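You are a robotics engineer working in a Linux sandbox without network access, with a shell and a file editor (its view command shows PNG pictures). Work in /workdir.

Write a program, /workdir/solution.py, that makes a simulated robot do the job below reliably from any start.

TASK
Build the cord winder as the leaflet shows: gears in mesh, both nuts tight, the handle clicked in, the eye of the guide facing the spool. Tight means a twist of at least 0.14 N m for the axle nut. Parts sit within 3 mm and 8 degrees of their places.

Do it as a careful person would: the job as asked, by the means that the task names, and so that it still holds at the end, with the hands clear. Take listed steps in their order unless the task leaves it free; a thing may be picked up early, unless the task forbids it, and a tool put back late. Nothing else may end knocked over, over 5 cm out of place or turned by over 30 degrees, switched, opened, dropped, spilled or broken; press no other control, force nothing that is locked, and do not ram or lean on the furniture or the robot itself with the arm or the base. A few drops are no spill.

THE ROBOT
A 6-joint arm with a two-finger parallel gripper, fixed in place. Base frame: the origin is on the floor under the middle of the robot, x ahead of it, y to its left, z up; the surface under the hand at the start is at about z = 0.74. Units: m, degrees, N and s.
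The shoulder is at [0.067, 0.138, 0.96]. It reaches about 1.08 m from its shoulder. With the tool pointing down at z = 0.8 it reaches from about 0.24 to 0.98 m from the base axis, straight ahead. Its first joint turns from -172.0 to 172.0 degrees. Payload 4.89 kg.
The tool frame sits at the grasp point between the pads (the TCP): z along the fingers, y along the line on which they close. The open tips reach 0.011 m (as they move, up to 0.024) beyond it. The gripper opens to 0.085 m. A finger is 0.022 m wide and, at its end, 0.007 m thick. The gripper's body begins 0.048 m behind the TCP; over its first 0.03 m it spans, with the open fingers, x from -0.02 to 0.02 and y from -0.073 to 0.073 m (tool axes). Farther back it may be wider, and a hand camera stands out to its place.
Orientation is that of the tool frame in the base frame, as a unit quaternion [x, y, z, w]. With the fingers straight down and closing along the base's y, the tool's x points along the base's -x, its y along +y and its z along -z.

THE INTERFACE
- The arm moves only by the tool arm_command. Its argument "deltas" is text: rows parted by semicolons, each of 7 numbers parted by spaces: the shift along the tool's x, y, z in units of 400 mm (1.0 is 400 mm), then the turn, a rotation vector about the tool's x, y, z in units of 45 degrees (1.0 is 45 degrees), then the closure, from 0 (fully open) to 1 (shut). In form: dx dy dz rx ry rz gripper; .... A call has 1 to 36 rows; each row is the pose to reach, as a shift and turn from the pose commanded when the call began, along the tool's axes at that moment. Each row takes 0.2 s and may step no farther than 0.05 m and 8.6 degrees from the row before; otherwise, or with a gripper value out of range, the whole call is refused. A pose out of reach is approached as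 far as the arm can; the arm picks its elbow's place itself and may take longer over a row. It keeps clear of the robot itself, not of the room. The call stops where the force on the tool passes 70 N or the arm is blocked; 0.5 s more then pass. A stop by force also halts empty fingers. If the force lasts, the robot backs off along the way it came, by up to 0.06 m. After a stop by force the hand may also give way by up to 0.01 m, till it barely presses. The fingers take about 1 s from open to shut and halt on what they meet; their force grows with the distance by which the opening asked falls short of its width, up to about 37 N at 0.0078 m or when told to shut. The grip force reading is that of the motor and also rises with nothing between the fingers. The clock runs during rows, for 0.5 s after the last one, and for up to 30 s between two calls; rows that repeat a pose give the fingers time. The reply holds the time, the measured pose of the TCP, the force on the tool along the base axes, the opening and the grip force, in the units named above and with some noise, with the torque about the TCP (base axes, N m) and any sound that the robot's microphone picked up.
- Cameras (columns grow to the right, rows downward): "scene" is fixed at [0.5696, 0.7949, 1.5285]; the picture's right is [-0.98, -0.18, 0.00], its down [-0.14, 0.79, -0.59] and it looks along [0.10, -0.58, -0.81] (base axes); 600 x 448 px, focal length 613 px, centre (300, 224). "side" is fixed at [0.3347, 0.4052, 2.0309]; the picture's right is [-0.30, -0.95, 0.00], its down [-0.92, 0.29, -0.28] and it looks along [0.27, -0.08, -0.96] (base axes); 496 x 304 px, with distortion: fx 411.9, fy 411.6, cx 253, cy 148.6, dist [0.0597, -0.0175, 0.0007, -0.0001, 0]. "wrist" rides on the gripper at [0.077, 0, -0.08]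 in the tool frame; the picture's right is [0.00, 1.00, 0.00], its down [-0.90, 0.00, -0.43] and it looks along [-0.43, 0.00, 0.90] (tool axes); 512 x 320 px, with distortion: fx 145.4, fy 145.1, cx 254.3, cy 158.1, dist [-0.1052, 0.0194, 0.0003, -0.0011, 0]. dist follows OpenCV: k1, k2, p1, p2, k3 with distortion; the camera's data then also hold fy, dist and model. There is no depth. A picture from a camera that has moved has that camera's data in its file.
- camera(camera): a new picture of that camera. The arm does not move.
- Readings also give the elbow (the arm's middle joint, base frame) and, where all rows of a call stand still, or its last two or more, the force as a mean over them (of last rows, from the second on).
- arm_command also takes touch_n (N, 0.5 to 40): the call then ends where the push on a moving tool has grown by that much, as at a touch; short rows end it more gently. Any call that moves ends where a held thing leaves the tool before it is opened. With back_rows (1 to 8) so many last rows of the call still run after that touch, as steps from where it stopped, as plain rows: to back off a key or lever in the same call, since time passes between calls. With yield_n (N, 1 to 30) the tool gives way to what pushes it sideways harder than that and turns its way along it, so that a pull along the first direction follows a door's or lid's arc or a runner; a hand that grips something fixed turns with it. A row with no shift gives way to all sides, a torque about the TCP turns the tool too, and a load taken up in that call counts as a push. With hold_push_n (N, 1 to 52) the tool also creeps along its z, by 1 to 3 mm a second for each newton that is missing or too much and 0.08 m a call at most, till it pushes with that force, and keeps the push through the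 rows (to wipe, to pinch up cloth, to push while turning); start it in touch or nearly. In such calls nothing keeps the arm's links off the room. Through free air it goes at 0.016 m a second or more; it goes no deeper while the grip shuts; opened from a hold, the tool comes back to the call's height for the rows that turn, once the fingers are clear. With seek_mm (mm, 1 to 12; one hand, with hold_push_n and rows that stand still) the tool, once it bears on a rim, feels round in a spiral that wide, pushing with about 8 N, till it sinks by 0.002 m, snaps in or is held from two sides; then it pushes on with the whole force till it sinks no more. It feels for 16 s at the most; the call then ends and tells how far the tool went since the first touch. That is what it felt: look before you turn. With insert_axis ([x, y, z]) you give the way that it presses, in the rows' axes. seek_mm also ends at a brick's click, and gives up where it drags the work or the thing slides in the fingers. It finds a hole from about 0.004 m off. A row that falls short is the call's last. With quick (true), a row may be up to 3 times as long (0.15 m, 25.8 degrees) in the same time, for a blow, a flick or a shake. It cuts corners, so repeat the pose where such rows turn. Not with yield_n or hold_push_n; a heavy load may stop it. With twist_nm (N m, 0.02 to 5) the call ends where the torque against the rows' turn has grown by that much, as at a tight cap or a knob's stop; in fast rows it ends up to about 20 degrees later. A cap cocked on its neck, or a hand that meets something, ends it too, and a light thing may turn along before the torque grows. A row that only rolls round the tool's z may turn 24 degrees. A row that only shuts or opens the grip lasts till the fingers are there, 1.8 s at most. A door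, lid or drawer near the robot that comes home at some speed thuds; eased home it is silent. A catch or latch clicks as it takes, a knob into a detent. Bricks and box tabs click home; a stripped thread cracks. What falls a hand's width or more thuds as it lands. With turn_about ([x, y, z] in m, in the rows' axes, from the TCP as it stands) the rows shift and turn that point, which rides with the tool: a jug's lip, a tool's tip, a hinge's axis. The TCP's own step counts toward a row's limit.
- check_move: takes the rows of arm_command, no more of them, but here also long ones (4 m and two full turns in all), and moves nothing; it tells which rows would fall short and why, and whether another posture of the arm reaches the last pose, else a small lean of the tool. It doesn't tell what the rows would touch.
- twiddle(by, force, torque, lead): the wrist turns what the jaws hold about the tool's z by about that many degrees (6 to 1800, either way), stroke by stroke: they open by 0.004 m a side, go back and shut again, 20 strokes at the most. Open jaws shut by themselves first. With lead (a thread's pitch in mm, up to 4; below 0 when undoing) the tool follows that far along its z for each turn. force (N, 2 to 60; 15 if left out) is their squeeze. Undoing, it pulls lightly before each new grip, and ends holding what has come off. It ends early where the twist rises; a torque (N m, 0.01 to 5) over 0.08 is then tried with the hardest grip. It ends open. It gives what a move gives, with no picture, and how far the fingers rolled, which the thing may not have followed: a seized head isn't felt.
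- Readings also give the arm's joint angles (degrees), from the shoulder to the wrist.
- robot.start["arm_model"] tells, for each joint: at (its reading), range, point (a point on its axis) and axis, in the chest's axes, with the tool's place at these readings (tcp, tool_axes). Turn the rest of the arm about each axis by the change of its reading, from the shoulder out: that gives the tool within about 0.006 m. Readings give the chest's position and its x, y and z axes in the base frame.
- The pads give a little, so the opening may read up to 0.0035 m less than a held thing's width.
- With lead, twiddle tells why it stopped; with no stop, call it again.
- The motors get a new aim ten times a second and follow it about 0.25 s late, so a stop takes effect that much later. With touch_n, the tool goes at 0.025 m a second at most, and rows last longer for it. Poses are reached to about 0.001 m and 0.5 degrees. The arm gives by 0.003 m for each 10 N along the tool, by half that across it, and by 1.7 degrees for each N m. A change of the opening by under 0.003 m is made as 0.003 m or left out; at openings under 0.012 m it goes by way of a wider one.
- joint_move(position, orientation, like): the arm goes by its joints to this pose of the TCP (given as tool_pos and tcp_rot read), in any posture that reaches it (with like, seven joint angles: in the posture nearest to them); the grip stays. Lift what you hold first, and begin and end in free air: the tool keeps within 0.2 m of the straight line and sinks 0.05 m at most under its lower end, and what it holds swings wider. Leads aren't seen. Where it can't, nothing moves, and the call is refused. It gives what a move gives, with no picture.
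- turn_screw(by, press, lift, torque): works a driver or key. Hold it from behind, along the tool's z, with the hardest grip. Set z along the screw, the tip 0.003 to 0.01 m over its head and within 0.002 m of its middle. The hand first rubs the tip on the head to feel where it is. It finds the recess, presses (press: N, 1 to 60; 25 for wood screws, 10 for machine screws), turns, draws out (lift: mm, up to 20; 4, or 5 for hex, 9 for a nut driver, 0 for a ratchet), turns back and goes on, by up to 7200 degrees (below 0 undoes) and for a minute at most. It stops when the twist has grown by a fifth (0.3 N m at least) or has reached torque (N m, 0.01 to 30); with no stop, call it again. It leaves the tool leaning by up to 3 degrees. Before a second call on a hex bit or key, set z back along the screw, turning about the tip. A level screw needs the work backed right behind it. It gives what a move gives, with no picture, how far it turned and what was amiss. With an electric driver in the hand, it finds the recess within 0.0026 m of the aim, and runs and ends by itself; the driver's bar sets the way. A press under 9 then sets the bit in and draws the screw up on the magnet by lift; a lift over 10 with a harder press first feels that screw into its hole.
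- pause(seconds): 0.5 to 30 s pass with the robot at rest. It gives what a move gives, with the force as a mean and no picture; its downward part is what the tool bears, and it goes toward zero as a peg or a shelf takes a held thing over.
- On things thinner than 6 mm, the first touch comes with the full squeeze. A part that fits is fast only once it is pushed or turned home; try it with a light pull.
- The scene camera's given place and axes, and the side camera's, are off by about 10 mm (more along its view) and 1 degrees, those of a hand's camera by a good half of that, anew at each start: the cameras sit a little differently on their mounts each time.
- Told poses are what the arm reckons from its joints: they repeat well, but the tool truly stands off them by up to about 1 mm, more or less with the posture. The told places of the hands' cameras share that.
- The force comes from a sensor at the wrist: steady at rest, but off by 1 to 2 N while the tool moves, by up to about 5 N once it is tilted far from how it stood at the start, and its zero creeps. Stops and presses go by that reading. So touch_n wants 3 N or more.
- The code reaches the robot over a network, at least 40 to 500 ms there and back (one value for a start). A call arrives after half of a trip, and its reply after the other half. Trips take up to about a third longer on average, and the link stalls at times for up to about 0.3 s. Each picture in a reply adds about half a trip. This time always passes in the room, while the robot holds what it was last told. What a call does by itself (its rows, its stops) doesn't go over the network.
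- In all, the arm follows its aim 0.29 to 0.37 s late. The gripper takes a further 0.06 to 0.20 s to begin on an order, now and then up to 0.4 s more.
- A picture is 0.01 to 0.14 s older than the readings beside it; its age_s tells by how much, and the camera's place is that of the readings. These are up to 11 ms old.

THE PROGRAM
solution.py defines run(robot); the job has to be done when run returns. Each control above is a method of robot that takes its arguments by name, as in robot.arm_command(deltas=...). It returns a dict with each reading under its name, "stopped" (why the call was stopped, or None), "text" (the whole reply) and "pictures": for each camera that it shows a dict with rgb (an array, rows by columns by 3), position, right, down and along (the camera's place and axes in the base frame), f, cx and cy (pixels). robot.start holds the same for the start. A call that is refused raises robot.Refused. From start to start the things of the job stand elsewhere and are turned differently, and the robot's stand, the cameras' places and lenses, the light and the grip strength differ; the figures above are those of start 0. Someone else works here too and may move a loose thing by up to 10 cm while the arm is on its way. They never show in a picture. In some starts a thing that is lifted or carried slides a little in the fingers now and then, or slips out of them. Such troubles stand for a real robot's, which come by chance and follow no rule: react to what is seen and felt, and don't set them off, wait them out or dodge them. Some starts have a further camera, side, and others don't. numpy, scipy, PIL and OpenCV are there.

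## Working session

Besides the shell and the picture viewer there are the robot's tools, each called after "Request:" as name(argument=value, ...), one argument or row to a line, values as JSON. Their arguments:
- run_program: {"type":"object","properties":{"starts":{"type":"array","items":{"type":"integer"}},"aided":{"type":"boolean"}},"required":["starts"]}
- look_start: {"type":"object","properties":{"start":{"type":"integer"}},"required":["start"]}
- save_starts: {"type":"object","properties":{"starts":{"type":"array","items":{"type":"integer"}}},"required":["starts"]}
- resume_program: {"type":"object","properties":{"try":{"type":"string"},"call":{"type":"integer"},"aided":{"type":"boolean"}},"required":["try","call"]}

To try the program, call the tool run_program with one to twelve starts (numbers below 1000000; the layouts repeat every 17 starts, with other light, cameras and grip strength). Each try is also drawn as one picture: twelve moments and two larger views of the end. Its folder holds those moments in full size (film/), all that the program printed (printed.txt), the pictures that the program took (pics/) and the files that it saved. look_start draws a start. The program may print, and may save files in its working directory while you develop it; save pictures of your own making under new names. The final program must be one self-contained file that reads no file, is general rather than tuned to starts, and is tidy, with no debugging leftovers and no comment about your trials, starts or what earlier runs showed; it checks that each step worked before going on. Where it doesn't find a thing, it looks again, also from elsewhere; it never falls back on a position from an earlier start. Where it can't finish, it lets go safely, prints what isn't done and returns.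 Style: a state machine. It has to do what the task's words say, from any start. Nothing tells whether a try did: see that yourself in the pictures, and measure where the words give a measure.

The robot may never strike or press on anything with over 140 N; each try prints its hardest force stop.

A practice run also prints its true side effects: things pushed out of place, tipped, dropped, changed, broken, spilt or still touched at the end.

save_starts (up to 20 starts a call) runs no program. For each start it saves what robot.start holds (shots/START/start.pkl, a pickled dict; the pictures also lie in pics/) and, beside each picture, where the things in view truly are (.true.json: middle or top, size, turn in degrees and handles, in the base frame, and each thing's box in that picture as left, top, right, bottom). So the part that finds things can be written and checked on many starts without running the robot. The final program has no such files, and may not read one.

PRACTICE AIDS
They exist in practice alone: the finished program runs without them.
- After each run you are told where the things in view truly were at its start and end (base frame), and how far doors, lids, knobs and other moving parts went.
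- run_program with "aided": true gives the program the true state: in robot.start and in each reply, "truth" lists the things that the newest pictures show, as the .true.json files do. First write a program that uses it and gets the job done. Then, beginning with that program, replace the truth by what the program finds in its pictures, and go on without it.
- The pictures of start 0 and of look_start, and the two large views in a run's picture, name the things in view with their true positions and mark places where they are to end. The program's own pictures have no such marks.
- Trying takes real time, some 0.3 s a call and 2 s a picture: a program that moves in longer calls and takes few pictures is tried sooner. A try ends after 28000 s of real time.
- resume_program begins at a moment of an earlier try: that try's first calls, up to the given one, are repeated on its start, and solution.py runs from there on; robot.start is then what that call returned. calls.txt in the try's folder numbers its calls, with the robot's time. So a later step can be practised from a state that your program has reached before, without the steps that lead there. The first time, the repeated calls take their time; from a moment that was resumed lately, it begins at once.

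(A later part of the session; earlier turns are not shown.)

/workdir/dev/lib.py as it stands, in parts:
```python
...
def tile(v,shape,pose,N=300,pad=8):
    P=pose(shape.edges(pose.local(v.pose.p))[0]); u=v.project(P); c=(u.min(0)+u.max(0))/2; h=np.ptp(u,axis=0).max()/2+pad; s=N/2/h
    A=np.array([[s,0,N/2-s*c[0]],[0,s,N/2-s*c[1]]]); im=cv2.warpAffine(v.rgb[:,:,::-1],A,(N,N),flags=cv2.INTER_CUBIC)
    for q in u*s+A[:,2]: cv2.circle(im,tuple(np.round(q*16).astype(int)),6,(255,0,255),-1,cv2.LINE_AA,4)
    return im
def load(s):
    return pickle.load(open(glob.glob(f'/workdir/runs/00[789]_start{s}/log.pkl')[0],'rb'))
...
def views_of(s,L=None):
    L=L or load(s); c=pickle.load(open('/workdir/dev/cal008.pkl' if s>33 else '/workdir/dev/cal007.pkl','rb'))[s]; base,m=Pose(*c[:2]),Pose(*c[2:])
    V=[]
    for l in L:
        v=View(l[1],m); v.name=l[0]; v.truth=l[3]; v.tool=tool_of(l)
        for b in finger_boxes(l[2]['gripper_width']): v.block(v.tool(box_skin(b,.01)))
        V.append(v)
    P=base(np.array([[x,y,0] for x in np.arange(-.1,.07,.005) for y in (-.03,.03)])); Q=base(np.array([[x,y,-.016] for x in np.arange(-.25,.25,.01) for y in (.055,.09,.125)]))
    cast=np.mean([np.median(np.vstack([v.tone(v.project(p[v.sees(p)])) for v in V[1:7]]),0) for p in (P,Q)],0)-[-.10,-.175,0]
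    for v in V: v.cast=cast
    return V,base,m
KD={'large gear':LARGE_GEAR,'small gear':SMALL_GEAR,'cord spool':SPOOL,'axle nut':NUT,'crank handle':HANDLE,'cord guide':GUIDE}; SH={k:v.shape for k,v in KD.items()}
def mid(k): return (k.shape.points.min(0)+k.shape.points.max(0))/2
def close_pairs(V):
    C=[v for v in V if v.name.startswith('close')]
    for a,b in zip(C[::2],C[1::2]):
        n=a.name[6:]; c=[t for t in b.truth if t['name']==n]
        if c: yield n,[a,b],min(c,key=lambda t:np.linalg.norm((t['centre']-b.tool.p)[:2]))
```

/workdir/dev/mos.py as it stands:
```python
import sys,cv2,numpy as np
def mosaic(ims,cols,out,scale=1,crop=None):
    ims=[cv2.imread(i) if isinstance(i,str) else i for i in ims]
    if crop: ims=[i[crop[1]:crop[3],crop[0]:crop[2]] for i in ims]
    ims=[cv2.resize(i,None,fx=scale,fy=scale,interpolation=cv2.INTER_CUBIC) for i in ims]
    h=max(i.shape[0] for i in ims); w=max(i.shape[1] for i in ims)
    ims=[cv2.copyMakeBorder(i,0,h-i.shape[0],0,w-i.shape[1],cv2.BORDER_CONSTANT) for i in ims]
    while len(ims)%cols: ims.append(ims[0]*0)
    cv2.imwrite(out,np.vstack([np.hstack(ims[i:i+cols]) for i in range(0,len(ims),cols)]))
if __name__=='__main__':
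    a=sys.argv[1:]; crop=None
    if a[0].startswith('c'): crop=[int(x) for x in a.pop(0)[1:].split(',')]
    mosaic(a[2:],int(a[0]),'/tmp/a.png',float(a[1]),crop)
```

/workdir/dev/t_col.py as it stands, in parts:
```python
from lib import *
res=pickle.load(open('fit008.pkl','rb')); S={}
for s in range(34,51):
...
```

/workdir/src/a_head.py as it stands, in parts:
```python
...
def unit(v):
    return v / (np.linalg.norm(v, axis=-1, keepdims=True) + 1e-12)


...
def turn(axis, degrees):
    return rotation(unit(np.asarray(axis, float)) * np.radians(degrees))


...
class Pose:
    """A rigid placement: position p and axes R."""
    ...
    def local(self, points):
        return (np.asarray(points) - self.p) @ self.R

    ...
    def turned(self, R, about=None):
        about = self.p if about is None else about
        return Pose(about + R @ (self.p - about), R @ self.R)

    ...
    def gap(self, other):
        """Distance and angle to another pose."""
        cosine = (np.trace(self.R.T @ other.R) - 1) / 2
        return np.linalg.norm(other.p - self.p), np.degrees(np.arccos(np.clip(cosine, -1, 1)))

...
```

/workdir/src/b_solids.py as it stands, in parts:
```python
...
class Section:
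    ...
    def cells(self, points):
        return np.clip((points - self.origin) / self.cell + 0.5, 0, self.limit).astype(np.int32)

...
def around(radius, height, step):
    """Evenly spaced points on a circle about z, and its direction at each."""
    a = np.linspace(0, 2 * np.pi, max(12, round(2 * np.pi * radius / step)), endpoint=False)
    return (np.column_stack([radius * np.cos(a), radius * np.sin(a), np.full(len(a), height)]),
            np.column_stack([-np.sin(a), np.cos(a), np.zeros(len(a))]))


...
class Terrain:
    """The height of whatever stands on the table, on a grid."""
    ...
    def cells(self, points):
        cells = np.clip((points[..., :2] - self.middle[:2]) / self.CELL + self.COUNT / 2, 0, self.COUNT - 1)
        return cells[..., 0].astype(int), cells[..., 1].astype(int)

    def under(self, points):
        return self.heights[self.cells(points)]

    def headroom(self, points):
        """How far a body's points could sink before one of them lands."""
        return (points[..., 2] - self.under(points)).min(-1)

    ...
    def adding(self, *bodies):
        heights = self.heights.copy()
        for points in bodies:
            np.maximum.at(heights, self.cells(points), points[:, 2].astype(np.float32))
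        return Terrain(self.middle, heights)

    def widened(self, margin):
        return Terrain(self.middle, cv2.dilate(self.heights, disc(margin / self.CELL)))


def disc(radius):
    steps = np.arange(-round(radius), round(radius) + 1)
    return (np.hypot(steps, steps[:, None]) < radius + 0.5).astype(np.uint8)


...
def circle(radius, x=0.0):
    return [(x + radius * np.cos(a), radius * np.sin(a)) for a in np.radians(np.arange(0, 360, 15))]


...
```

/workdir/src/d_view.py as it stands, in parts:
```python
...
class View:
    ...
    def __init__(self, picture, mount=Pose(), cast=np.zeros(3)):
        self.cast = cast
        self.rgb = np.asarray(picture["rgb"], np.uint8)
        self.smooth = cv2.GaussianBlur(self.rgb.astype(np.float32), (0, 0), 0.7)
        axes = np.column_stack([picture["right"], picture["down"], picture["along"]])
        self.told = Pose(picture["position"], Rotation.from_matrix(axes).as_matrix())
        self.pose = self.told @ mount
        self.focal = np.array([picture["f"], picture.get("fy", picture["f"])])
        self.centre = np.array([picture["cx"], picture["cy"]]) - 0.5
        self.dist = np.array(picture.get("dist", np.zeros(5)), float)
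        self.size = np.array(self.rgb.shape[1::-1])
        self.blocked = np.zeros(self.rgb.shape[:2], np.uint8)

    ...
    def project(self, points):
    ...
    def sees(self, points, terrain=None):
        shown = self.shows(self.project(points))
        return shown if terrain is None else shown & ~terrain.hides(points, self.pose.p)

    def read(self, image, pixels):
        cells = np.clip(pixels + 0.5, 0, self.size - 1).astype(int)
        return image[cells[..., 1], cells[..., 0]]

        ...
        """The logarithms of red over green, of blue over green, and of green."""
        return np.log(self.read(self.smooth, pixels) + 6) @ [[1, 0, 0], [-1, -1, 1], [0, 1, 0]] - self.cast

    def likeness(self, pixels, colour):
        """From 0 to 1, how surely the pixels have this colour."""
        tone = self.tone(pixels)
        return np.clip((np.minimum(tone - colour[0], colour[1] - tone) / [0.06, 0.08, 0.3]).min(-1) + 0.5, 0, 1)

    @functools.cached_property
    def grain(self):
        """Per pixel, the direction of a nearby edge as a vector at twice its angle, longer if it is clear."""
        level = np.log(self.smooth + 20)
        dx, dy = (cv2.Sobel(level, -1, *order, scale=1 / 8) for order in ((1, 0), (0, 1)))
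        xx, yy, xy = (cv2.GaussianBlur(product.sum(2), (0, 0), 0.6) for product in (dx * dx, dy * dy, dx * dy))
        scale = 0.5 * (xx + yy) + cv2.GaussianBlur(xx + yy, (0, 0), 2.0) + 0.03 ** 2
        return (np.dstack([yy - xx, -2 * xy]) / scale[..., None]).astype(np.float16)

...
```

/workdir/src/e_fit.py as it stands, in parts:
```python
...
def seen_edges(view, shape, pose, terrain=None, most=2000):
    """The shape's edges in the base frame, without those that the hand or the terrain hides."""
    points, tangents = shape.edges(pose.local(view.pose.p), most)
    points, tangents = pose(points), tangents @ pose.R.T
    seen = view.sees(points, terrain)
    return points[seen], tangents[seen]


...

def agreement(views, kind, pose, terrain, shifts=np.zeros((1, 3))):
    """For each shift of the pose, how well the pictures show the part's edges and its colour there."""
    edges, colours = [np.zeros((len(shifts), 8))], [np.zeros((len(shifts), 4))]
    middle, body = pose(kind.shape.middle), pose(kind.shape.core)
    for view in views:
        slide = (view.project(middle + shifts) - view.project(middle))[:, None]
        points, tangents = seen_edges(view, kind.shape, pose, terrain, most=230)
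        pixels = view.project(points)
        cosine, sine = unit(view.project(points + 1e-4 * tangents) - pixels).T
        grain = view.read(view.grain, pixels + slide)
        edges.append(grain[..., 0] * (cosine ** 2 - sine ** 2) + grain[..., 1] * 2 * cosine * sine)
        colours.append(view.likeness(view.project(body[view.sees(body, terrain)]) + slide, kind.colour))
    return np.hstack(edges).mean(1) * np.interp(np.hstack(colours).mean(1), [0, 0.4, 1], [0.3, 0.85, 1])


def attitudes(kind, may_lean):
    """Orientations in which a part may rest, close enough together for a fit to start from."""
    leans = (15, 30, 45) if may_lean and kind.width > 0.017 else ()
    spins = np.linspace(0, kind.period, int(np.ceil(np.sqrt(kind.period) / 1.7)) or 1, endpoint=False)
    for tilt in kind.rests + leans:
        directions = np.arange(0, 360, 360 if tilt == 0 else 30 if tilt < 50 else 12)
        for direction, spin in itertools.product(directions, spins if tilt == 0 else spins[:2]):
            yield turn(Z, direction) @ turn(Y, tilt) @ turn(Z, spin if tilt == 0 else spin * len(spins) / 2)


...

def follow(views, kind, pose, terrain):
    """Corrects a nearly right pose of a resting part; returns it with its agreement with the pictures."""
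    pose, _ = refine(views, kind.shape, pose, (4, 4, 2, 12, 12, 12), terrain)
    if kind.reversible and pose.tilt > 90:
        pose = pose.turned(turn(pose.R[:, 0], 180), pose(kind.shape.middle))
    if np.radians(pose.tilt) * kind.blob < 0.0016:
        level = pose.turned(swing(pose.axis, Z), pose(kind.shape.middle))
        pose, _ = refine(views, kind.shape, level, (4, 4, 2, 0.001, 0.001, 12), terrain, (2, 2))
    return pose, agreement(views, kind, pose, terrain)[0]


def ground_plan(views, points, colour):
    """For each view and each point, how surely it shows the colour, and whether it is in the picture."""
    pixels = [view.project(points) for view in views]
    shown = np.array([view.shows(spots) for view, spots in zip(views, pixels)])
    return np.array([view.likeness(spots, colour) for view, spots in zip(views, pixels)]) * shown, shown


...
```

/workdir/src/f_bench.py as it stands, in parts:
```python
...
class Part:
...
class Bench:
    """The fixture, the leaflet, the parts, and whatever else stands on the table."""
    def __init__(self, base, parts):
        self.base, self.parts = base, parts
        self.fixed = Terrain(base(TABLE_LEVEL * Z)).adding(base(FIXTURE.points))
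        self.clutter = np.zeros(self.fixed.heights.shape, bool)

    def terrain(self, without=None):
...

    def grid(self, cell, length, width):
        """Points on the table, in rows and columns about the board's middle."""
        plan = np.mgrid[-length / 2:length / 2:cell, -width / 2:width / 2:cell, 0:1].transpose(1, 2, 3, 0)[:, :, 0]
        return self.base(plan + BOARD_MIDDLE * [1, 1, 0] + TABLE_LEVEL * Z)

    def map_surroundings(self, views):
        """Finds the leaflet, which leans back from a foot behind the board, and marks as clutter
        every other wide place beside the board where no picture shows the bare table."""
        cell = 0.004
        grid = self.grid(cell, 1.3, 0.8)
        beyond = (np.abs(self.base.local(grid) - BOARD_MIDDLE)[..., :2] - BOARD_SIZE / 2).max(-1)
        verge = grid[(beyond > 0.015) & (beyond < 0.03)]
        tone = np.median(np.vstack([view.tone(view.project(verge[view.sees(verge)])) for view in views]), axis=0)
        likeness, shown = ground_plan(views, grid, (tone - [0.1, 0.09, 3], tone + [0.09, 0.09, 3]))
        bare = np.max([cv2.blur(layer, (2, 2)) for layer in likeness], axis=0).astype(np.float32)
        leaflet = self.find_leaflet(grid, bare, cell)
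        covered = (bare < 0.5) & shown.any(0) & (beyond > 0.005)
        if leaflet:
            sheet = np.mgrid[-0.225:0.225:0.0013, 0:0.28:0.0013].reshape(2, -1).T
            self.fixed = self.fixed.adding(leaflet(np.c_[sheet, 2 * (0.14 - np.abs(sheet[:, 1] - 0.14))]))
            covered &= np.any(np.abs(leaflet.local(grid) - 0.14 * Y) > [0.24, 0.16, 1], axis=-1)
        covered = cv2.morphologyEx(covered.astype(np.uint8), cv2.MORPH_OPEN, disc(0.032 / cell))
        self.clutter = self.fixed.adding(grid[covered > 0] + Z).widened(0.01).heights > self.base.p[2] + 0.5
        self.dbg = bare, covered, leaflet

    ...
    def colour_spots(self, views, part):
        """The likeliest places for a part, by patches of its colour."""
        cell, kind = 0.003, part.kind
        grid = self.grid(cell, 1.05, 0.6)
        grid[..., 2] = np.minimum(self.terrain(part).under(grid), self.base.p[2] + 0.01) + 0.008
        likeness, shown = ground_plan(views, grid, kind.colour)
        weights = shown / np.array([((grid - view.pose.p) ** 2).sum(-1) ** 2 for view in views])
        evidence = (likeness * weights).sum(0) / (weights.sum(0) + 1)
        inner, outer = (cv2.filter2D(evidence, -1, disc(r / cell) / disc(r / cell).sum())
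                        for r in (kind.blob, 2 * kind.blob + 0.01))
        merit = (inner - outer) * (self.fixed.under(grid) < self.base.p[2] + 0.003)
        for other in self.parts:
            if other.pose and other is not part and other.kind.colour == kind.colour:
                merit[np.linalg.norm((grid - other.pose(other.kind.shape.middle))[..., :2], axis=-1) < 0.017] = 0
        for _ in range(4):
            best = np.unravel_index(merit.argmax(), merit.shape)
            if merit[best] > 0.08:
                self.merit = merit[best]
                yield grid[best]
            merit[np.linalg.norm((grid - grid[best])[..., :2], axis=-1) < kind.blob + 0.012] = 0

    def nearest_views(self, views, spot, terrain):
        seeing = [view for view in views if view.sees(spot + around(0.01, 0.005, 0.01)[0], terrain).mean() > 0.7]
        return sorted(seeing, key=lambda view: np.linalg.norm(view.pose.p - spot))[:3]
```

```bash
cd /workdir; python3 - <<'E'
s=open('src/e_fit.py').read()
i=s.index('def attitudes'); j=s.index('def follow')
s=s[:i]+'''def attitudes(kind, tilts):
    """Orientations with these tilts, close enough together for a fit to start from."""
    for tilt in tilts:
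        directions = np.arange(0, 360, 360 if tilt == 0 else 30 if tilt < 50 else 15)
        count = 1 if not kind.period else 2 if tilt else max(3, int(kind.period / 20))
        for direction, spin in itertools.product(directions, np.arange(count) * kind.period / count):
            yield turn(Z, direction) @ turn(Y, tilt) @ turn(Z, spin)


def search(views, kind, spot, tilts, terrain, ground):
    """The pose on the ground near a spot in which a part best explains the pictures, and its agreement."""
    shape, trials = kind.shape, []
    places = np.c_[np.mgrid[-4:5, -4:5].reshape(2, -1).T * 0.003 + spot[:2], np.zeros(81)]
    for R in attitudes(kind, tilts):
        middles = places - ground.headroom(places[:, None] + (shape.hull - shape.middle) @ R.T)[:, None] * Z
        usual = np.r_[spot[:2], middles[:, 2].min() + 0.003]
        scores = agreement(views, kind, Pose(usual - R @ shape.middle, R), terrain, middles - usual)
        scores[middles[:, 2] > usual[2] + 0.05] = 0
        trials.append((scores.max(), Pose(middles[scores.argmax()] - R @ shape.middle, R)))
    trials.sort(key=lambda trial: -trial[0])
    return max((follow(views, kind, pose, terrain) for _, pose in trials[:4]), key=lambda fit: fit[1])


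'''+s[j:]
open('src/e_fit.py','w').write(s)
s=open('src/f_bench.py').read()
s=s.replace('''        self.clutter = np.zeros(self.fixed.heights.shape, bool)
''','''        self.leaflet = self.clutter = np.zeros(self.fixed.heights.shape, bool)
''')
s=s.replace('''            covered &= np.any''','''            self.leaflet = self.footprint(leaflet(np.c_[sheet, np.zeros(len(sheet))]))
            covered &= np.any''')
s=s.replace("self.clutter = self.fixed.adding(grid[covered > 0] + Z).widened(0.01).heights > self.base.p[2] + 0.5","self.clutter = self.footprint(grid[covered > 0], 0.012)")
s=s.replace('''    def grid(self''','''    def footprint(self, points, margin=0.0):
        return self.fixed.adding(points + Z).widened(margin).heights > self.base.p[2] + 0.5

    def grid(self''')
s=s.replace("merit = (inner - outer) * (self.fixed.under(grid) < self.base.p[2] + 0.003)","merit = (inner - outer) * np.where(self.clutter[cells], 0.3, 1) * ~self.leaflet[cells]")
s=s.replace("        likeness, shown = ground_plan(views, grid, kind.colour)\n","        cells = self.fixed.cells(grid)\n        likeness, shown = ground_plan(views, grid, kind.colour)\n")
s=s.replace("evidence = (likeness * weights).sum(0) / (weights.sum(0) + 1)","evidence = (likeness * weights).sum(0) / (weights.sum(0) + 1)")
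s+='''    def explain(self, views, part, spot, enough):
        """The part's best pose near a spot and its agreement, trying the usual attitudes first."""
        kind, terrain = part.kind, self.terrain(part)
        ground = Terrain(terrain.middle, cv2.erode(terrain.heights + self.leaflet, disc(1)))
        views = self.nearest_views(views, spot, terrain)
        uneven = np.ptp(ground.under(spot + around(kind.blob + 0.004, 0, 0.004)[0])) > 0.003
        best = (None, 0.0)
        for tilts in [(0, 15, 30, 45) if uneven and kind.width > 0.017 else (0,), kind.rests[1:]] if views else []:
            if best[1] < enough:
                best = max(best, search(views, kind, spot, tilts, terrain, ground), key=lambda fit: fit[1])
        return best


'''
s=s.replace("[:3]\n\n\n","[:3]\n\n")
open('src/f_bench.py','w').write(s)
E
cd dev; cat > t_find.py <<'E'
from lib import *
import time
SS=[int(a) for a in sys.argv[1:]] or range(34,51)
good={};bad={}; ims=[]
def ev(B,W,p,TT,tag,s):
    best=None
    for k,spot in enumerate(B.colour_spots(W,p)):
        if k>0 and best and p.kind.blob>.015: break
        pose,q=B.explain(W,p,spot,.45 if p.kind is not LARGE_GEAR else .3)
        if pose is None: continue
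        c=pose(mid(p.kind))
        t=min((t for t in TT.values() if t['name']==p.name),key=lambda t:np.linalg.norm(t['centre']-c)); e=np.linalg.norm(t['centre']-c)*1e3
        if e<6 and (abs(pose.tilt-t['tilt'])<15 or tag=='far'):
            good.setdefault((p.name,tag),[]).append((q,B.merit,k,e,abs(pose.tilt-t['tilt'])))
            if best is None:
                best=pose
                if tag=='near' and (p.kind is HANDLE or t['tilt']>3): ims.append(tile(W[1],p.kind.shape,pose,150))
        else: bad.setdefault((p.name,tag),[]).append('%.2f m%.2f k%d s%d %s t%d e%d'%(q,B.merit,k,s,(b.local(c)*1e3).round().astype(int).tolist(),pose.tilt,e))
    if best is None: print('MISSED',s,p.name,tag)
    return best
for s in SS:
    V,b,m=views_of(s); names=['large gear','cord spool','small gear','cord guide','axle nut','axle nut','crank handle']
    parts=[Part(n,KD[n]) for n in names]; B=Bench(b,parts); W=V[:9]; B.map_surroundings(W); t0=time.process_time()
    TT={(t['name'],tuple(t['centre'])):t for v in V for t in v.truth}
    for p in parts:
        if p.kind in (GUIDE,HANDLE):
            h=b@Pose(GUIDE_STAND if p.kind is GUIDE else HANDLE_STAND,turn(Z,90)); ter=B.terrain(p); pose,q=follow(B.nearest_views(W,h.p+.03*Z,ter),p.kind,h,ter)
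            if p.kind is GUIDE or s==48: p.pose=pose; good.setdefault((p.name,'home'),[]).append((q,0,0,pose.gap(h)[0]*1e3,pose.gap(h)[1])); continue
            bad.setdefault((p.name,'home'),[]).append('%.2f'%q)
        p.pose=ev(B,W,p,TT,'far',s)
    t1=time.process_time()
    for n,P,t in close_pairs(V):
        p=min((p for p in parts if p.name==n),key=lambda p:np.linalg.norm(p.pose.p-t['centre']) if p.pose else .05)
        if p.kind is GUIDE or (s==48 and p.kind is HANDLE):
            h=b@Pose(GUIDE_STAND if p.kind is GUIDE else HANDLE_STAND,turn(Z,90)); pose,q=follow(P,p.kind,h,B.terrain(p)); good.setdefault((n,'nearhome'),[]).append((q,0,0,pose.gap(h)[0]*1e3,pose.gap(h)[1]))
        else: ev(B,P,p,TT,'near',s)
    print(s,'%.0f %.0f'%(t1-t0,time.process_time()-t1),end='; ')
print()
for n in sorted(good): g=np.array(good[n]); print(n,'q',np.sort(g[:,0])[:4],'med %.2f'%np.median(g[:,0]),'merit',np.sort(g[:,1])[:2],'rank',g[:,2].max(),'err %.1f %.1f'%(g[:,3].max(),g[:,4].max()))
for n in sorted(bad): print(n,sorted(bad[n],reverse=True)[:4])
if ims: mosaic(ims,10,'/tmp/a%d.png'%SS[0])
E
export OMP_NUM_THREADS=1 OPENBLAS_NUM_THREADS=1; python3 t_find.py 34 35 36 37 38 39 40 41 > /tmp/o1 2>&1 & python3 t_find.py 42 43 44 45 46 47 48 49 50; wait; cat /tmp/o1; python3 mos.py 1 1 /tmp/a34.png /tmp/a42.png
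```

```text
42 6 3; 43 8 4; MISSED 44 axle nut far
44 7 4; 45 7 3; MISSED 46 axle nut near
46 7 4; 47 7 3; 48 6 4; MISSED 49 crank handle near
49 8 3; MISSED 50 axle nut near
50 6 3; 
('axle nut', 'far') q [0.31 0.31 0.33 0.33] med 0.55 merit [0.2 0.2] rank 3.0 err 4.1 44.0
('axle nut', 'near') q [0.3  0.5  0.5  0.55] med 0.61 merit [0.15 0.35] rank 3.0 err 3.6 8.0
('cord guide', 'home') q [0.19 0.28 0.3  0.31] med 0.33 merit [0. 0.] rank 0.0 err 2.9 8.2
('cord guide', 'nearhome') q [0.2  0.23 0.24 0.25] med 0.26 merit [0. 0.] rank 0.0 err 1.8 4.4
('cord spool', 'far') q [0.71 0.72 0.73 0.76] med 0.76 merit [0.53 0.57] rank 0.0 err 2.7 0.0
('cord spool', 'near') q [0.73 0.73 0.73 0.74] med 0.74 merit [0.56 0.56] rank 0.0 err 2.2 0.0
('crank handle', 'far') q [0.2  0.23 0.29 0.33] med 0.39 merit [0.11 0.17] rank 2.0 err 3.3 6.1
('crank handle', 'home') q [0.69] med 0.69 merit [0.] rank 0.0 err 0.7 0.0
('crank handle', 'near') q [0.35 0.38 0.38 0.49] med 0.51 merit [0.17 0.17] rank 3.0 err 3.4 2.6
('crank handle', 'nearhome') q [0.59] med 0.59 merit [0.] rank 0.0 err 0.5 0.0
('large gear', 'far') q [0.34 0.34 0.36 0.37] med 0.39 merit [0.51 0.6 ] rank 0.0 err 2.5 0.0
('large gear', 'near') q [0.46 0.47 0.47 0.48] med 0.49 merit [0.48 0.55] rank 0.0 err 2.6 0.0
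('small gear', 'far') q [0.49 0.5  0.51 0.51] med 0.51 merit [0.64 0.65] rank 0.0 err 3.0 0.7
('small gear', 'near') q [0.44 0.47 0.48 0.5 ] med 0.52 merit [0.6  0.67] rank 0.0 err 2.9 0.7
('axle nut', 'far') ['0.48 m0.21 k2 s43 [-151, 42, -2] t12 e12', '0.36 m0.26 k1 s49 [-267, -11, 5] t32 e316', '0.36 m0.26 k0 s49 [-267, -11, 5] t32 e316', '0.34 m0.22 k1 s44 [-60, 135, 0] t30 e18']
('axle nut', 'near') ['0.70 m0.61 k0 s45 [237, 79, -4] t21 e72', '0.65 m0.59 k0 s44 [-251, -12, 0] t16 e244', '0.62 m0.40 k3 s44 [242, 78, -4] t25 e161', '0.58 m0.49 k0 s48 [-240, -19, -5] t30 e198']
('crank handle', 'far') ['0.45 m0.12 k1 s47 [-190, -5, -8] t87 e8', '0.17 m0.18 k1 s49 [-470, -41, 0] t8 e253', '0.16 m0.13 k1 s45 [-473, -42, -2] t0 e279', '0.16 m0.12 k1 s42 [-472, -40, 0] t0 e238']
('crank handle', 'home') ['0.02', '0.01', '0.01', '0.00']
('crank handle', 'near') ['0.52 m0.53 k2 s49 [-224, -28, -9] t87 e8', '0.38 m0.16 k3 s45 [403, -16, -16] t91 e603', '0.37 m0.22 k2 s45 [414, -13, -15] t94 e614', '0.31 m0.57 k0 s49 [-347, 210, -17] t86 e267']
34 6 3; 35 8 3; 36 7 4; 37 7 3; 38 6 3; MISSED 39 crank handle near
39 7 2; 40 6 2; MISSED 41 axle nut near
41 6 3; 
('axle nut', 'far') q [0.33 0.53 0.53 0.54] med 0.59 merit [0.41 0.41] rank 1.0 err 2.1 10.1
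('axle nut', 'near') q [0.55 0.6  0.62 0.63] med 0.66 merit [0.4  0.41] rank 3.0 err 3.2 7.8
('cord guide', 'home') q [0.29 0.3  0.31 0.32] med 0.32 merit [0. 0.] rank 0.0 err 2.4 6.7
('cord guide', 'nearhome') q [0.21 0.25 0.25 0.25] med 0.26 merit [0. 0.] rank 0.0 err 1.3 4.5
('cord spool', 'far') q [0.67 0.72 0.73 0.74] med 0.75 merit [0.49 0.57] rank 0.0 err 1.8 0.0
('cord spool', 'near') q [0.71 0.71 0.73 0.76] med 0.77 merit [0.57 0.57] rank 0.0 err 1.4 0.0
('crank handle', 'far') q [0.23 0.27 0.32 0.42] med 0.48 merit [0.12 0.19] rank 3.0 err 3.5 7.0
('crank handle', 'near') q [0.37 0.37 0.39 0.49] med 0.50 merit [0.18 0.49] rank 2.0 err 3.8 2.6
('large gear', 'far') q [0.35 0.38 0.38 0.42] med 0.43 merit [0.5  0.51] rank 0.0 err 2.0 0.0
('large gear', 'near') q [0.44 0.44 0.47 0.49] med 0.49 merit [0.45 0.5 ] rank 0.0 err 2.1 0.0
('small gear', 'far') q [0.43 0.48 0.48 0.51] med 0.52 merit [0.64 0.66] rank 0.0 err 2.7 0.0
('small gear', 'near') q [0.47 0.47 0.52 0.53] med 0.54 merit [0.66 0.67] rank 0.0 err 2.5 0.0
('axle nut', 'far') ['0.47 m0.22 k1 s38 [313, 78, 2] t0 e15', '0.45 m0.23 k1 s36 [-166, -29, 0] t38 e15', '0.43 m0.21 k3 s37 [276, 6, -2] t0 e14', '0.34 m0.23 k2 s36 [-267, -11, 4] t32 e94']
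('axle nut', 'near') ['0.63 m0.51 k2 s41 [243, 79, -3] t27 e153', '0.59 m0.49 k1 s37 [-239, -20, -4] t28 e224', '0.54 m0.25 k2 s40 [15, 122, -2] t0 e13', '0.51 m0.62 k0 s37 [-239, -27, -6] t17 e229']
('crank handle', 'far') ['0.19 m0.12 k3 s38 [-117, 182, -17] t91 e11', '0.18 m0.22 k1 s38 [-84, 178, -17] t91 e21', '0.15 m0.24 k1 s35 [-471, -41, -1] t0 e190', '0.14 m0.21 k2 s40 [-471, -40, 0] t0 e460']
('crank handle', 'home') ['0.01', '0.01', '0.01', '0.01']
('crank handle', 'near') ['0.41 m0.36 k1 s38 [-469, -55, -16] t93 e431', '0.37 m0.52 k1 s36 [-359, 277, -17] t93 e350', '0.35 m0.50 k2 s37 [-55, 202, -17] t88 e367', '0.34 m0.55 k0 s37 [-118, 208, -17] t90 e337']
```

View /tmp/a.png

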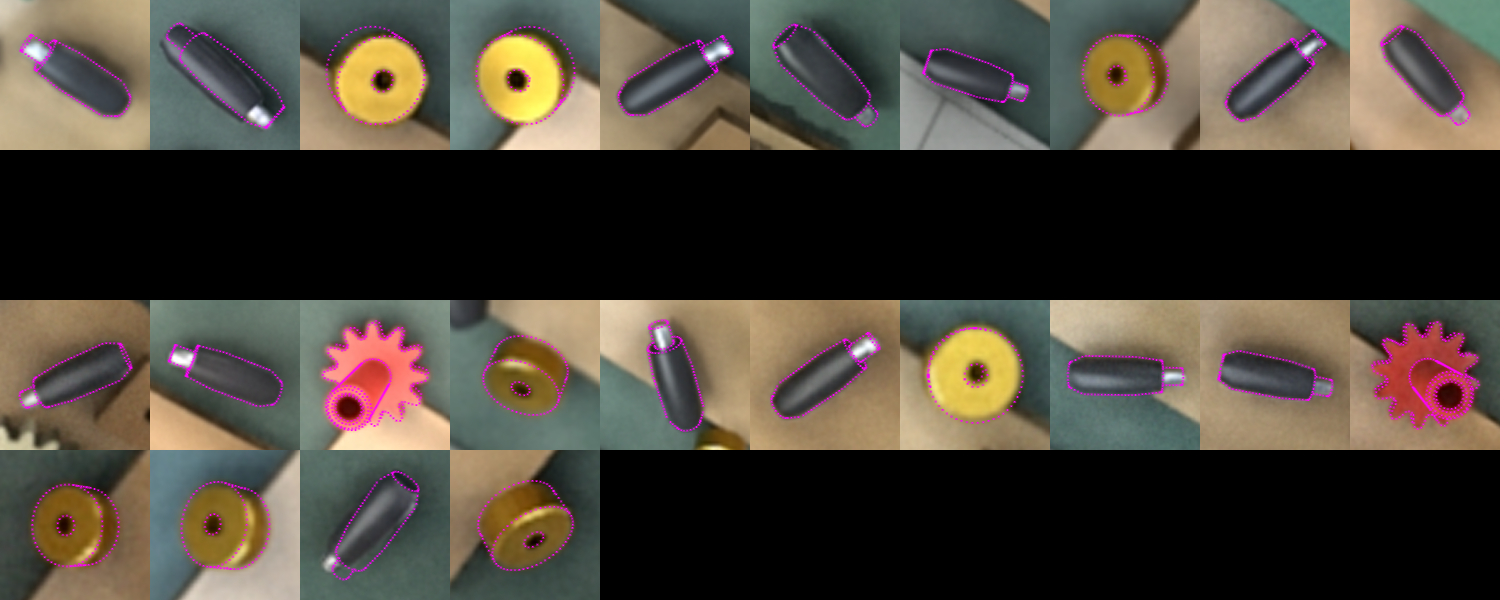

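```bash
cd /workdir/dev; cat > v1.py <<'E'
from lib import *
res=pickle.load(open('fit008.pkl','rb')); ims=[]
def gt(v,kind,pose,ter,N=260):
    P,T=seen_edges(v,kind.shape,pose,ter,230); u=v.project(P); c,s=unit(v.project(P+1e-4*T)-u).T; g=v.read(v.grain,u); sc=g[:,0]*(c*c-s*s)+g[:,1]*2*c*s
    c=(u.min(0)+u.max(0))/2; h=np.ptp(u,axis=0).max()/2+6; s=N/2/h; A=np.array([[s,0,N/2-s*c[0]],[0,s,N/2-s*c[1]]]); im=cv2.warpAffine(v.rgb[:,:,::-1],A,(N,N),flags=cv2.INTER_CUBIC)
    for q,x in zip(u*s+A[:,2],sc): cv2.circle(im,tuple(np.round(q).astype(int)),2,(0,255,0) if x>.5 else (255,255,0) if x>.15 else (0,0,255),-1)
    cv2.putText(im,'%.2f %.2f'%(sc.mean(),v.likeness(v.project(pose(kind.shape.core)),kind.colour).mean()),(5,20),0,.6,(255,255,255)); return im
for s in (35,38,39):
    V,b,m=views_of(s); B=Bench(b,[])
    for (n,P,t),r in zip(close_pairs(V),res[s]):
        if 'guide' in n: ims+=[gt(v,GUIDE,b@Pose(GUIDE_STAND,turn(Z,90)),B.fixed) for v in P]
        if 'handle' in n or 'large' in n: ims+=[gt(v,KD[n],Pose(*r[1:3]),B.fixed) for v in P]
mosaic(ims,6,'/tmp/a.png')
E
python3 v1.py
```

```text
(no output)
```

View /tmp/a.png

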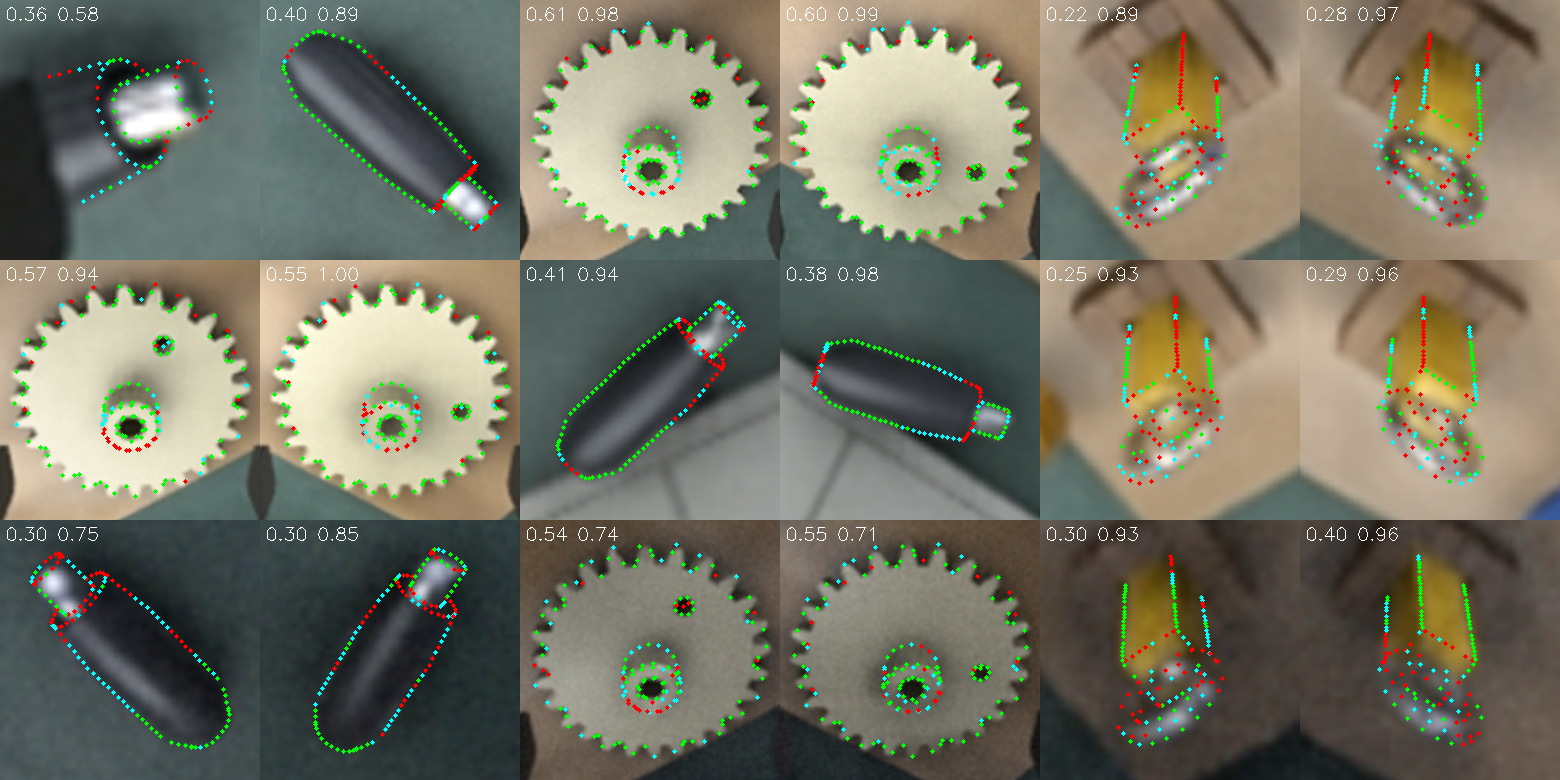

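```bash
cd /workdir; python3 - <<'E'
s=open('src/d_view.py').read()
i=s.index('    def likeness'); j=s.index('    @functools.cached_property')
s=s[:i]+'''    def likeness(self, pixels, colour):
        """From 0 to 1, how surely the pixels have this colour."""
        if colour not in self.masks:
            tone = self.tone(np.indices(self.size).T)
            depth = (np.minimum(tone - colour[0], colour[1] - tone) / [0.06, 0.08, 0.3]).min(-1)
            self.masks[colour] = np.uint8(255 * np.clip(depth + 0.5, 0, 1))
        return self.read(self.masks[colour], pixels) / 255

'''+s[j:]
s=s.replace("        self.cast = cast\n","        self.cast, self.masks = cast, {}\n")
s=s.replace('''        cells = np.clip(pixels + 0.5, 0, self.size - 1).astype(int)
        return image[cells[..., 1], cells[..., 0]]''','''        columns, rows = (np.clip(pixels[..., k] + 0.5, 0, self.size[k] - 1).astype(int) for k in (0, 1))
        return image[rows, columns]''')
open('src/d_view.py','w').write(s)
s=open('src/e_fit.py').read()
i=s.index('def agreement'); j=s.index('def attitudes')
s=s[:i]+'''def agreement(views, kind, pose, terrain, shifts=np.zeros((1, 3))):
    """For each shift of the pose, how well the pictures show the part's edges and its colour there."""
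    edges, colours, expected = [], [np.zeros((len(shifts), 4))], 0
    middle, body = pose(kind.shape.middle), pose(kind.shape.core)
    for view in views:
        slide = (view.project(middle + shifts) - view.project(middle))[:, None]
        points, tangents = kind.shape.edges(pose.local(view.pose.p), most=230)
        seen = view.sees(pose(points), terrain)
        expected += len(seen)
        pixels = view.project(pose(points[seen]))
        cosine, sine = unit(view.project(pose(points[seen] + 1e-4 * tangents[seen])) - pixels).T
        grain = view.read(view.grain, pixels + slide)
        aligned = grain[..., 0] * (cosine ** 2 - sine ** 2) + grain[..., 1] * 2 * cosine * sine
        left, right = (view.likeness(pixels + side * np.c_[sine, -cosine] + slide, kind.colour) for side in (-2, 2))
        edges.append(0.7 * aligned + 0.5 * np.abs(left - right))
        colours.append(view.likeness(view.project(body[view.sees(body, terrain)]) + slide, kind.colour))
    edges, colours = np.hstack(edges), np.hstack(colours)
    return edges.sum(1) / max(edges.shape[1], 0.7 * expected) * np.interp(colours.mean(1), [0, 0.4], [0.3, 1])


'''+s[j:]
s=s.replace('''    places = np.c_[np.mgrid[-4:5, -4:5].reshape(2, -1).T * 0.003 + spot[:2], np.zeros(81)]
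''','''    span = 4 if shape.radius < 0.02 else 7
    places = np.mgrid[-span:span + 1, -span:span + 1, 0:1].reshape(3, -1).T * 0.003 + spot * [1, 1, 0]
''')
open('src/e_fit.py','w').write(s)
E
cd dev; sed -i 's/for v in V: v.cast=cast/for v in V: v.cast=cast; v.masks={}/' lib.py
python3 - <<'E'
s=open('t_find.py').read()
s=s.replace("                best=pose\n","""                best=pose
                if p.kind is HANDLE:
                    ter=B.terrain(p); q2=follow(B.nearest_views(W,spot,ter),HANDLE,pose.turned(turn(Z,180),pose(.029*Z)),ter)[1]; good.setdefault(('flip',tag),[]).append((q-q2,0,0,0,0))
""").replace("p.kind is HANDLE or t['tilt']>3","p.kind is HANDLE").replace(".45 if p.kind is not LARGE_GEAR else .3",".5 if p.kind is not LARGE_GEAR else .35")
open('t_find.py','w').write(s)
E
cat > tf.sh <<'E'
export OMP_NUM_THREADS=1 OPENBLAS_NUM_THREADS=1; python3 t_find.py 34 35 36 37 38 39 40 41 > /tmp/o1 2>&1 & python3 t_find.py 42 43 44 45 46 47 48 49 50; wait; cat /tmp/o1; python3 mos.py 1 1 /tmp/a34.png /tmp/a42.png
E
sh tf.sh
```

```text
Traceback (most recent call last):
  File "/workdir/dev/t_find.py", line 25, in <module>
    parts=[Part(n,KD[n]) for n in names]; B=Bench(b,parts); W=V[:9]; B.map_surroundings(W); t0=time.process_time()
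                                                                     ~~~~~~~~~~~~~~~~~~^^^
  File "/workdir/src/f_bench.py", line 43, in map_surroundings
    likeness, shown = ground_plan(views, grid, (tone - [0.1, 0.09, 3], tone + [0.09, 0.09, 3]))
                      ~~~~~~~~~~~^^^^^^^^^^^^^^^^^^^^^^^^^^^^^^^^^^^^^^^^^^^^^^^^^^^^^^^^^^^^^^
  File "/workdir/src/e_fit.py", line 125, in ground_plan
    return np.array([view.likeness(spots, colour) for view, spots in zip(views, pixels)]) * shown, shown
                     ~~~~~~~~~~~~~^^^^^^^^^^^^^^^
  File "/workdir/src/d_view.py", line 64, in likeness
    if colour not in self.masks:
       ^^^^^^^^^^^^^^^^^^^^^^^^
TypeError: unhashable type: 'numpy.ndarray'Traceback (most recent call last):
  File "/workdir/dev/t_find.py", line 25, in <module>
    parts=[Part(n,KD[n]) for n in names]; B=Bench(b,parts); W=V[:9]; B.map_surroundings(W); t0=time.process_time()
                                                                     ~~~~~~~~~~~~~~~~~~^^^
  File "/workdir/src/f_bench.py", line 43, in map_surroundings
    likeness, shown = ground_plan(views, grid, (tone - [0.1, 0.09, 3], tone + [0.09, 0.09, 3]))
                      ~~~~~~~~~~~^^^^^^^^^^^^^^^^^^^^^^^^^^^^^^^^^^^^^^^^^^^^^^^^^^^^^^^^^^^^^^
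  File "/workdir/src/e_fit.py", line 125, in ground_plan
    return np.array([view.likeness(spots, colour) for view, spots in zip(views, pixels)]) * shown, shown
                     ~~~~~~~~~~~~~^^^^^^^^^^^^^^^
  File "/workdir/src/d_view.py", line 64, in likeness
    if colour not in self.masks:
       ^^^^^^^^^^^^^^^^^^^^^^^^
TypeError: unhashable type: 'numpy.ndarray'
```

```bash
cd /workdir; sed -i 's/(tone - \[0.1, 0.09, 3\], tone + \[0.09, 0.09, 3\])/(tuple(tone - [0.1, 0.09, 3]), tuple(tone + [0.09, 0.09, 3]))/' src/f_bench.py; cd dev; sh tf.sh 2>&1 | cut -c1-220
```

```text
42 6 3; 43 9 4; MISSED 44 axle nut far
MISSED 44 crank handle far
44 8 5; 45 8 4; MISSED 46 axle nut near
46 8 4; 47 7 3; 48 6 3; 49 9 4; MISSED 50 axle nut near
50 6 3; 
('axle nut', 'far') q [0.3  0.3  0.33 0.33] med 0.69 merit [0.2 0.2] rank 3.0 err 4.1 44.0
('axle nut', 'near') q [0.34 0.63 0.73 0.76] med 0.79 merit [0.15 0.35] rank 3.0 err 3.0 7.4
('cord guide', 'home') q [0.37 0.49 0.49 0.5 ] med 0.51 merit [0. 0.] rank 0.0 err 2.9 8.2
('cord guide', 'nearhome') q [0.35 0.36 0.38 0.4 ] med 0.41 merit [0. 0.] rank 0.0 err 1.8 4.4
('cord spool', 'far') q [0.86 0.87 0.88 0.88] med 0.89 merit [0.53 0.57] rank 0.0 err 2.7 0.0
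('cord spool', 'near') q [0.85 0.86 0.86 0.87] med 0.87 merit [0.56 0.56] rank 0.0 err 2.2 0.0
('crank handle', 'far') q [0.5  0.55 0.55 0.58] med 0.61 merit [0.11 0.12] rank 2.0 err 2.0 3.4
('crank handle', 'home') q [0.76] med 0.76 merit [0.] rank 0.0 err 0.7 0.0
('crank handle', 'near') q [0.62 0.62 0.62 0.65] med 0.68 merit [0.17 0.17] rank 3.0 err 2.1 2.6
('crank handle', 'nearhome') q [0.58] med 0.58 merit [0.] rank 0.0 err 0.5 0.0
('flip', 'far') q [0.02 0.02 0.02 0.02] med 0.02 merit [0. 0.] rank 0.0 err 0.0 0.0
('flip', 'near') q [0.03 0.04 0.07 0.12] med 0.13 merit [0. 0.] rank 0.0 err 0.0 0.0
('large gear', 'far') q [0.41 0.42 0.45 0.47] med 0.49 merit [0.51 0.6 ] rank 0.0 err 2.5 0.0
('large gear', 'near') q [0.58 0.61 0.62 0.62] med 0.63 merit [0.48 0.55] rank 0.0 err 2.6 0.0
('small gear', 'far') q [0.6  0.6  0.61 0.62] med 0.62 merit [0.64 0.65] rank 0.0 err 3.0 0.7
('small gear', 'near') q [0.54 0.6  0.61 0.63] med 0.64 merit [0.6  0.67] rank 0.0 err 2.8 0.7
('axle nut', 'far') ['0.60 m0.21 k2 s43 [-151, 42, -2] t12 e12', '0.54 m0.22 k1 s44 [-60, 135, 0] t30 e18', '0.44 m0.24 k1 s46 [-222, -59, -2] t34 e18', '0.44 m0.21 k2 s47 [-166, 68, 2] t23 e13']
('axle nut', 'near') ['0.94 m0.61 k0 s45 [239, 79, -4] t21 e72', '0.81 m0.48 k0 s48 [-240, -19, -5] t30 e198', '0.80 m0.38 k1 s42 [-10, 71, -4] t0 e13', '0.79 m0.40 k3 s44 [242, 78, -4] t25 e161']
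('crank handle', 'far') ['0.61 m0.59 k0 s43 [-235, -84, -19] t87 e9', '0.60 m0.55 k0 s44 [-24, 126, -9] t91 e8', '0.60 m0.22 k2 s44 [-24, 126, -9] t91 e8', '0.50 m0.29 k1 s50 [-353, -63, -17] t88 e8']
('crank handle', 'home') ['0.02', '0.01', '0.01', '0.00']
('crank handle', 'near') ['0.59 m0.16 k3 s45 [394, -16, -16] t92 e594', '0.53 m0.22 k2 s45 [420, -13, -15] t93 e620', '0.46 m0.57 k0 s49 [-358, 208, -17] t90 e270', '0.43 m0.69 k0 s50 [-524, 258, -17] t86 e356']
34 6 3; 35 8 3; 36 8 5; 37 9 5; 38 7 3; 39 7 2; 40 6 3; MISSED 41 axle nut near
41 8 4; 
('axle nut', 'far') q [0.63 0.71 0.71 0.73] med 0.77 merit [0.41 0.41] rank 1.0 err 2.1 4.9
('axle nut', 'near') q [0.68 0.77 0.82 0.82] med 0.86 merit [0.4  0.41] rank 3.0 err 2.7 2.3
('cord guide', 'home') q [0.46 0.46 0.46 0.48] med 0.48 merit [0. 0.] rank 0.0 err 2.4 6.7
('cord guide', 'nearhome') q [0.34 0.38 0.4  0.41] med 0.41 merit [0. 0.] rank 0.0 err 1.3 4.5
('cord spool', 'far') q [0.82 0.82 0.85 0.88] med 0.88 merit [0.49 0.57] rank 0.0 err 1.8 0.0
('cord spool', 'near') q [0.84 0.85 0.86 0.89] med 0.90 merit [0.57 0.57] rank 0.0 err 1.4 0.0
('crank handle', 'far') q [0.48 0.55 0.55 0.56] med 0.67 merit [0.12 0.12] rank 3.0 err 2.3 5.4
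('crank handle', 'near') q [0.48 0.58 0.6  0.65] med 0.66 merit [0.18 0.49] rank 2.0 err 2.0 2.2
('flip', 'far') q [0.03 0.05 0.11 0.13] med 0.14 merit [0. 0.] rank 0.0 err 0.0 0.0
('flip', 'near') q [0.03 0.05 0.07 0.08] med 0.08 merit [0. 0.] rank 0.0 err 0.0 0.0
('large gear', 'far') q [0.42 0.47 0.48 0.53] med 0.53 merit [0.5  0.51] rank 0.0 err 2.0 0.0
('large gear', 'near') q [0.56 0.57 0.6  0.61] med 0.62 merit [0.45 0.5 ] rank 0.0 err 2.1 0.0
('small gear', 'far') q [0.53 0.58 0.6  0.6 ] med 0.61 merit [0.64 0.66] rank 0.0 err 2.7 0.0
('small gear', 'near') q [0.58 0.59 0.62 0.65] med 0.65 merit [0.66 0.67] rank 0.0 err 2.5 0.0
('axle nut', 'far') ['0.73 m0.21 k2 s38 [313, 78, 3] t0 e16', '0.60 m0.23 k1 s36 [-166, -29, 0] t38 e15', '0.59 m0.21 k2 s37 [276, 6, -2] t0 e14', '0.47 m0.16 k3 s38 [-479, 121, -12] t88 e552']
('axle nut', 'near') ['0.85 m0.61 k0 s38 [-240, -23, -5] t19 e342', '0.85 m0.51 k2 s41 [243, 79, -3] t27 e153', '0.80 m0.49 k1 s37 [-241, -21, -6] t28 e226', '0.80 m0.25 k2 s40 [15, 122, -2] t0 e13']
('crank handle', 'far') ['0.38 m0.35 k3 s34 [-147, 224, 0] t26 e161', '0.23 m0.24 k1 s35 [-471, -41, 0] t0 e189', '0.22 m0.16 k2 s36 [-477, -45, -16] t83 e249', '0.21 m0.21 k2 s40 [-481, -50, -17] t84 e472']
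('crank handle', 'home') ['0.01', '0.01', '0.01', '0.01']
('crank handle', 'near') ['0.63 m0.36 k1 s38 [-473, -50, -16] t98 e432', '0.47 m0.52 k3 s35 [-403, 159, -17] t87 e282', '0.42 m0.41 k3 s37 [-54, 204, -17] t88 e370', '0.41 m0.54 k0 s37 [-110, 208, -16] t91 e341']
```

```bash
cd /workdir/dev; sed -e 's/^        else: bad.setdefault((p.name,tag)/        elif q>.55 and p.kind is NUT: vv=B.nearest_views(W,spot,B.terrain(p)); ims.append(tile(vv[0],p.kind.shape,pose,150,20)); print(s,tag,len(vv),k,round(q,2),round(e),"dist %.2f"%np.linalg.norm(vv[0].pose.p-c))\n&/; s/if tag==.near. and (p.kind is HANDLE)/if 0/' t_find.py > t2.py; python3 t2.py 45 48 42 41 46 | grep -v '^('; cp /tmp/a45.png /tmp/a.png
```

```text
45 near 1 0 0.94 73 dist 0.37
45 near 1 2 0.77 230 dist 0.27
45 8 4; 48 near 1 0 0.81 199 dist 0.24
48 7 4; 42 near 1 1 0.8 14 dist 0.24
42 near 1 1 0.75 17 dist 0.28
42 6 3; 41 near 1 1 0.73 292 dist 0.35
41 near 1 2 0.85 153 dist 0.31
MISSED 41 axle nut near
41 7 4; MISSED 46 axle nut near
46 7 5; 
```

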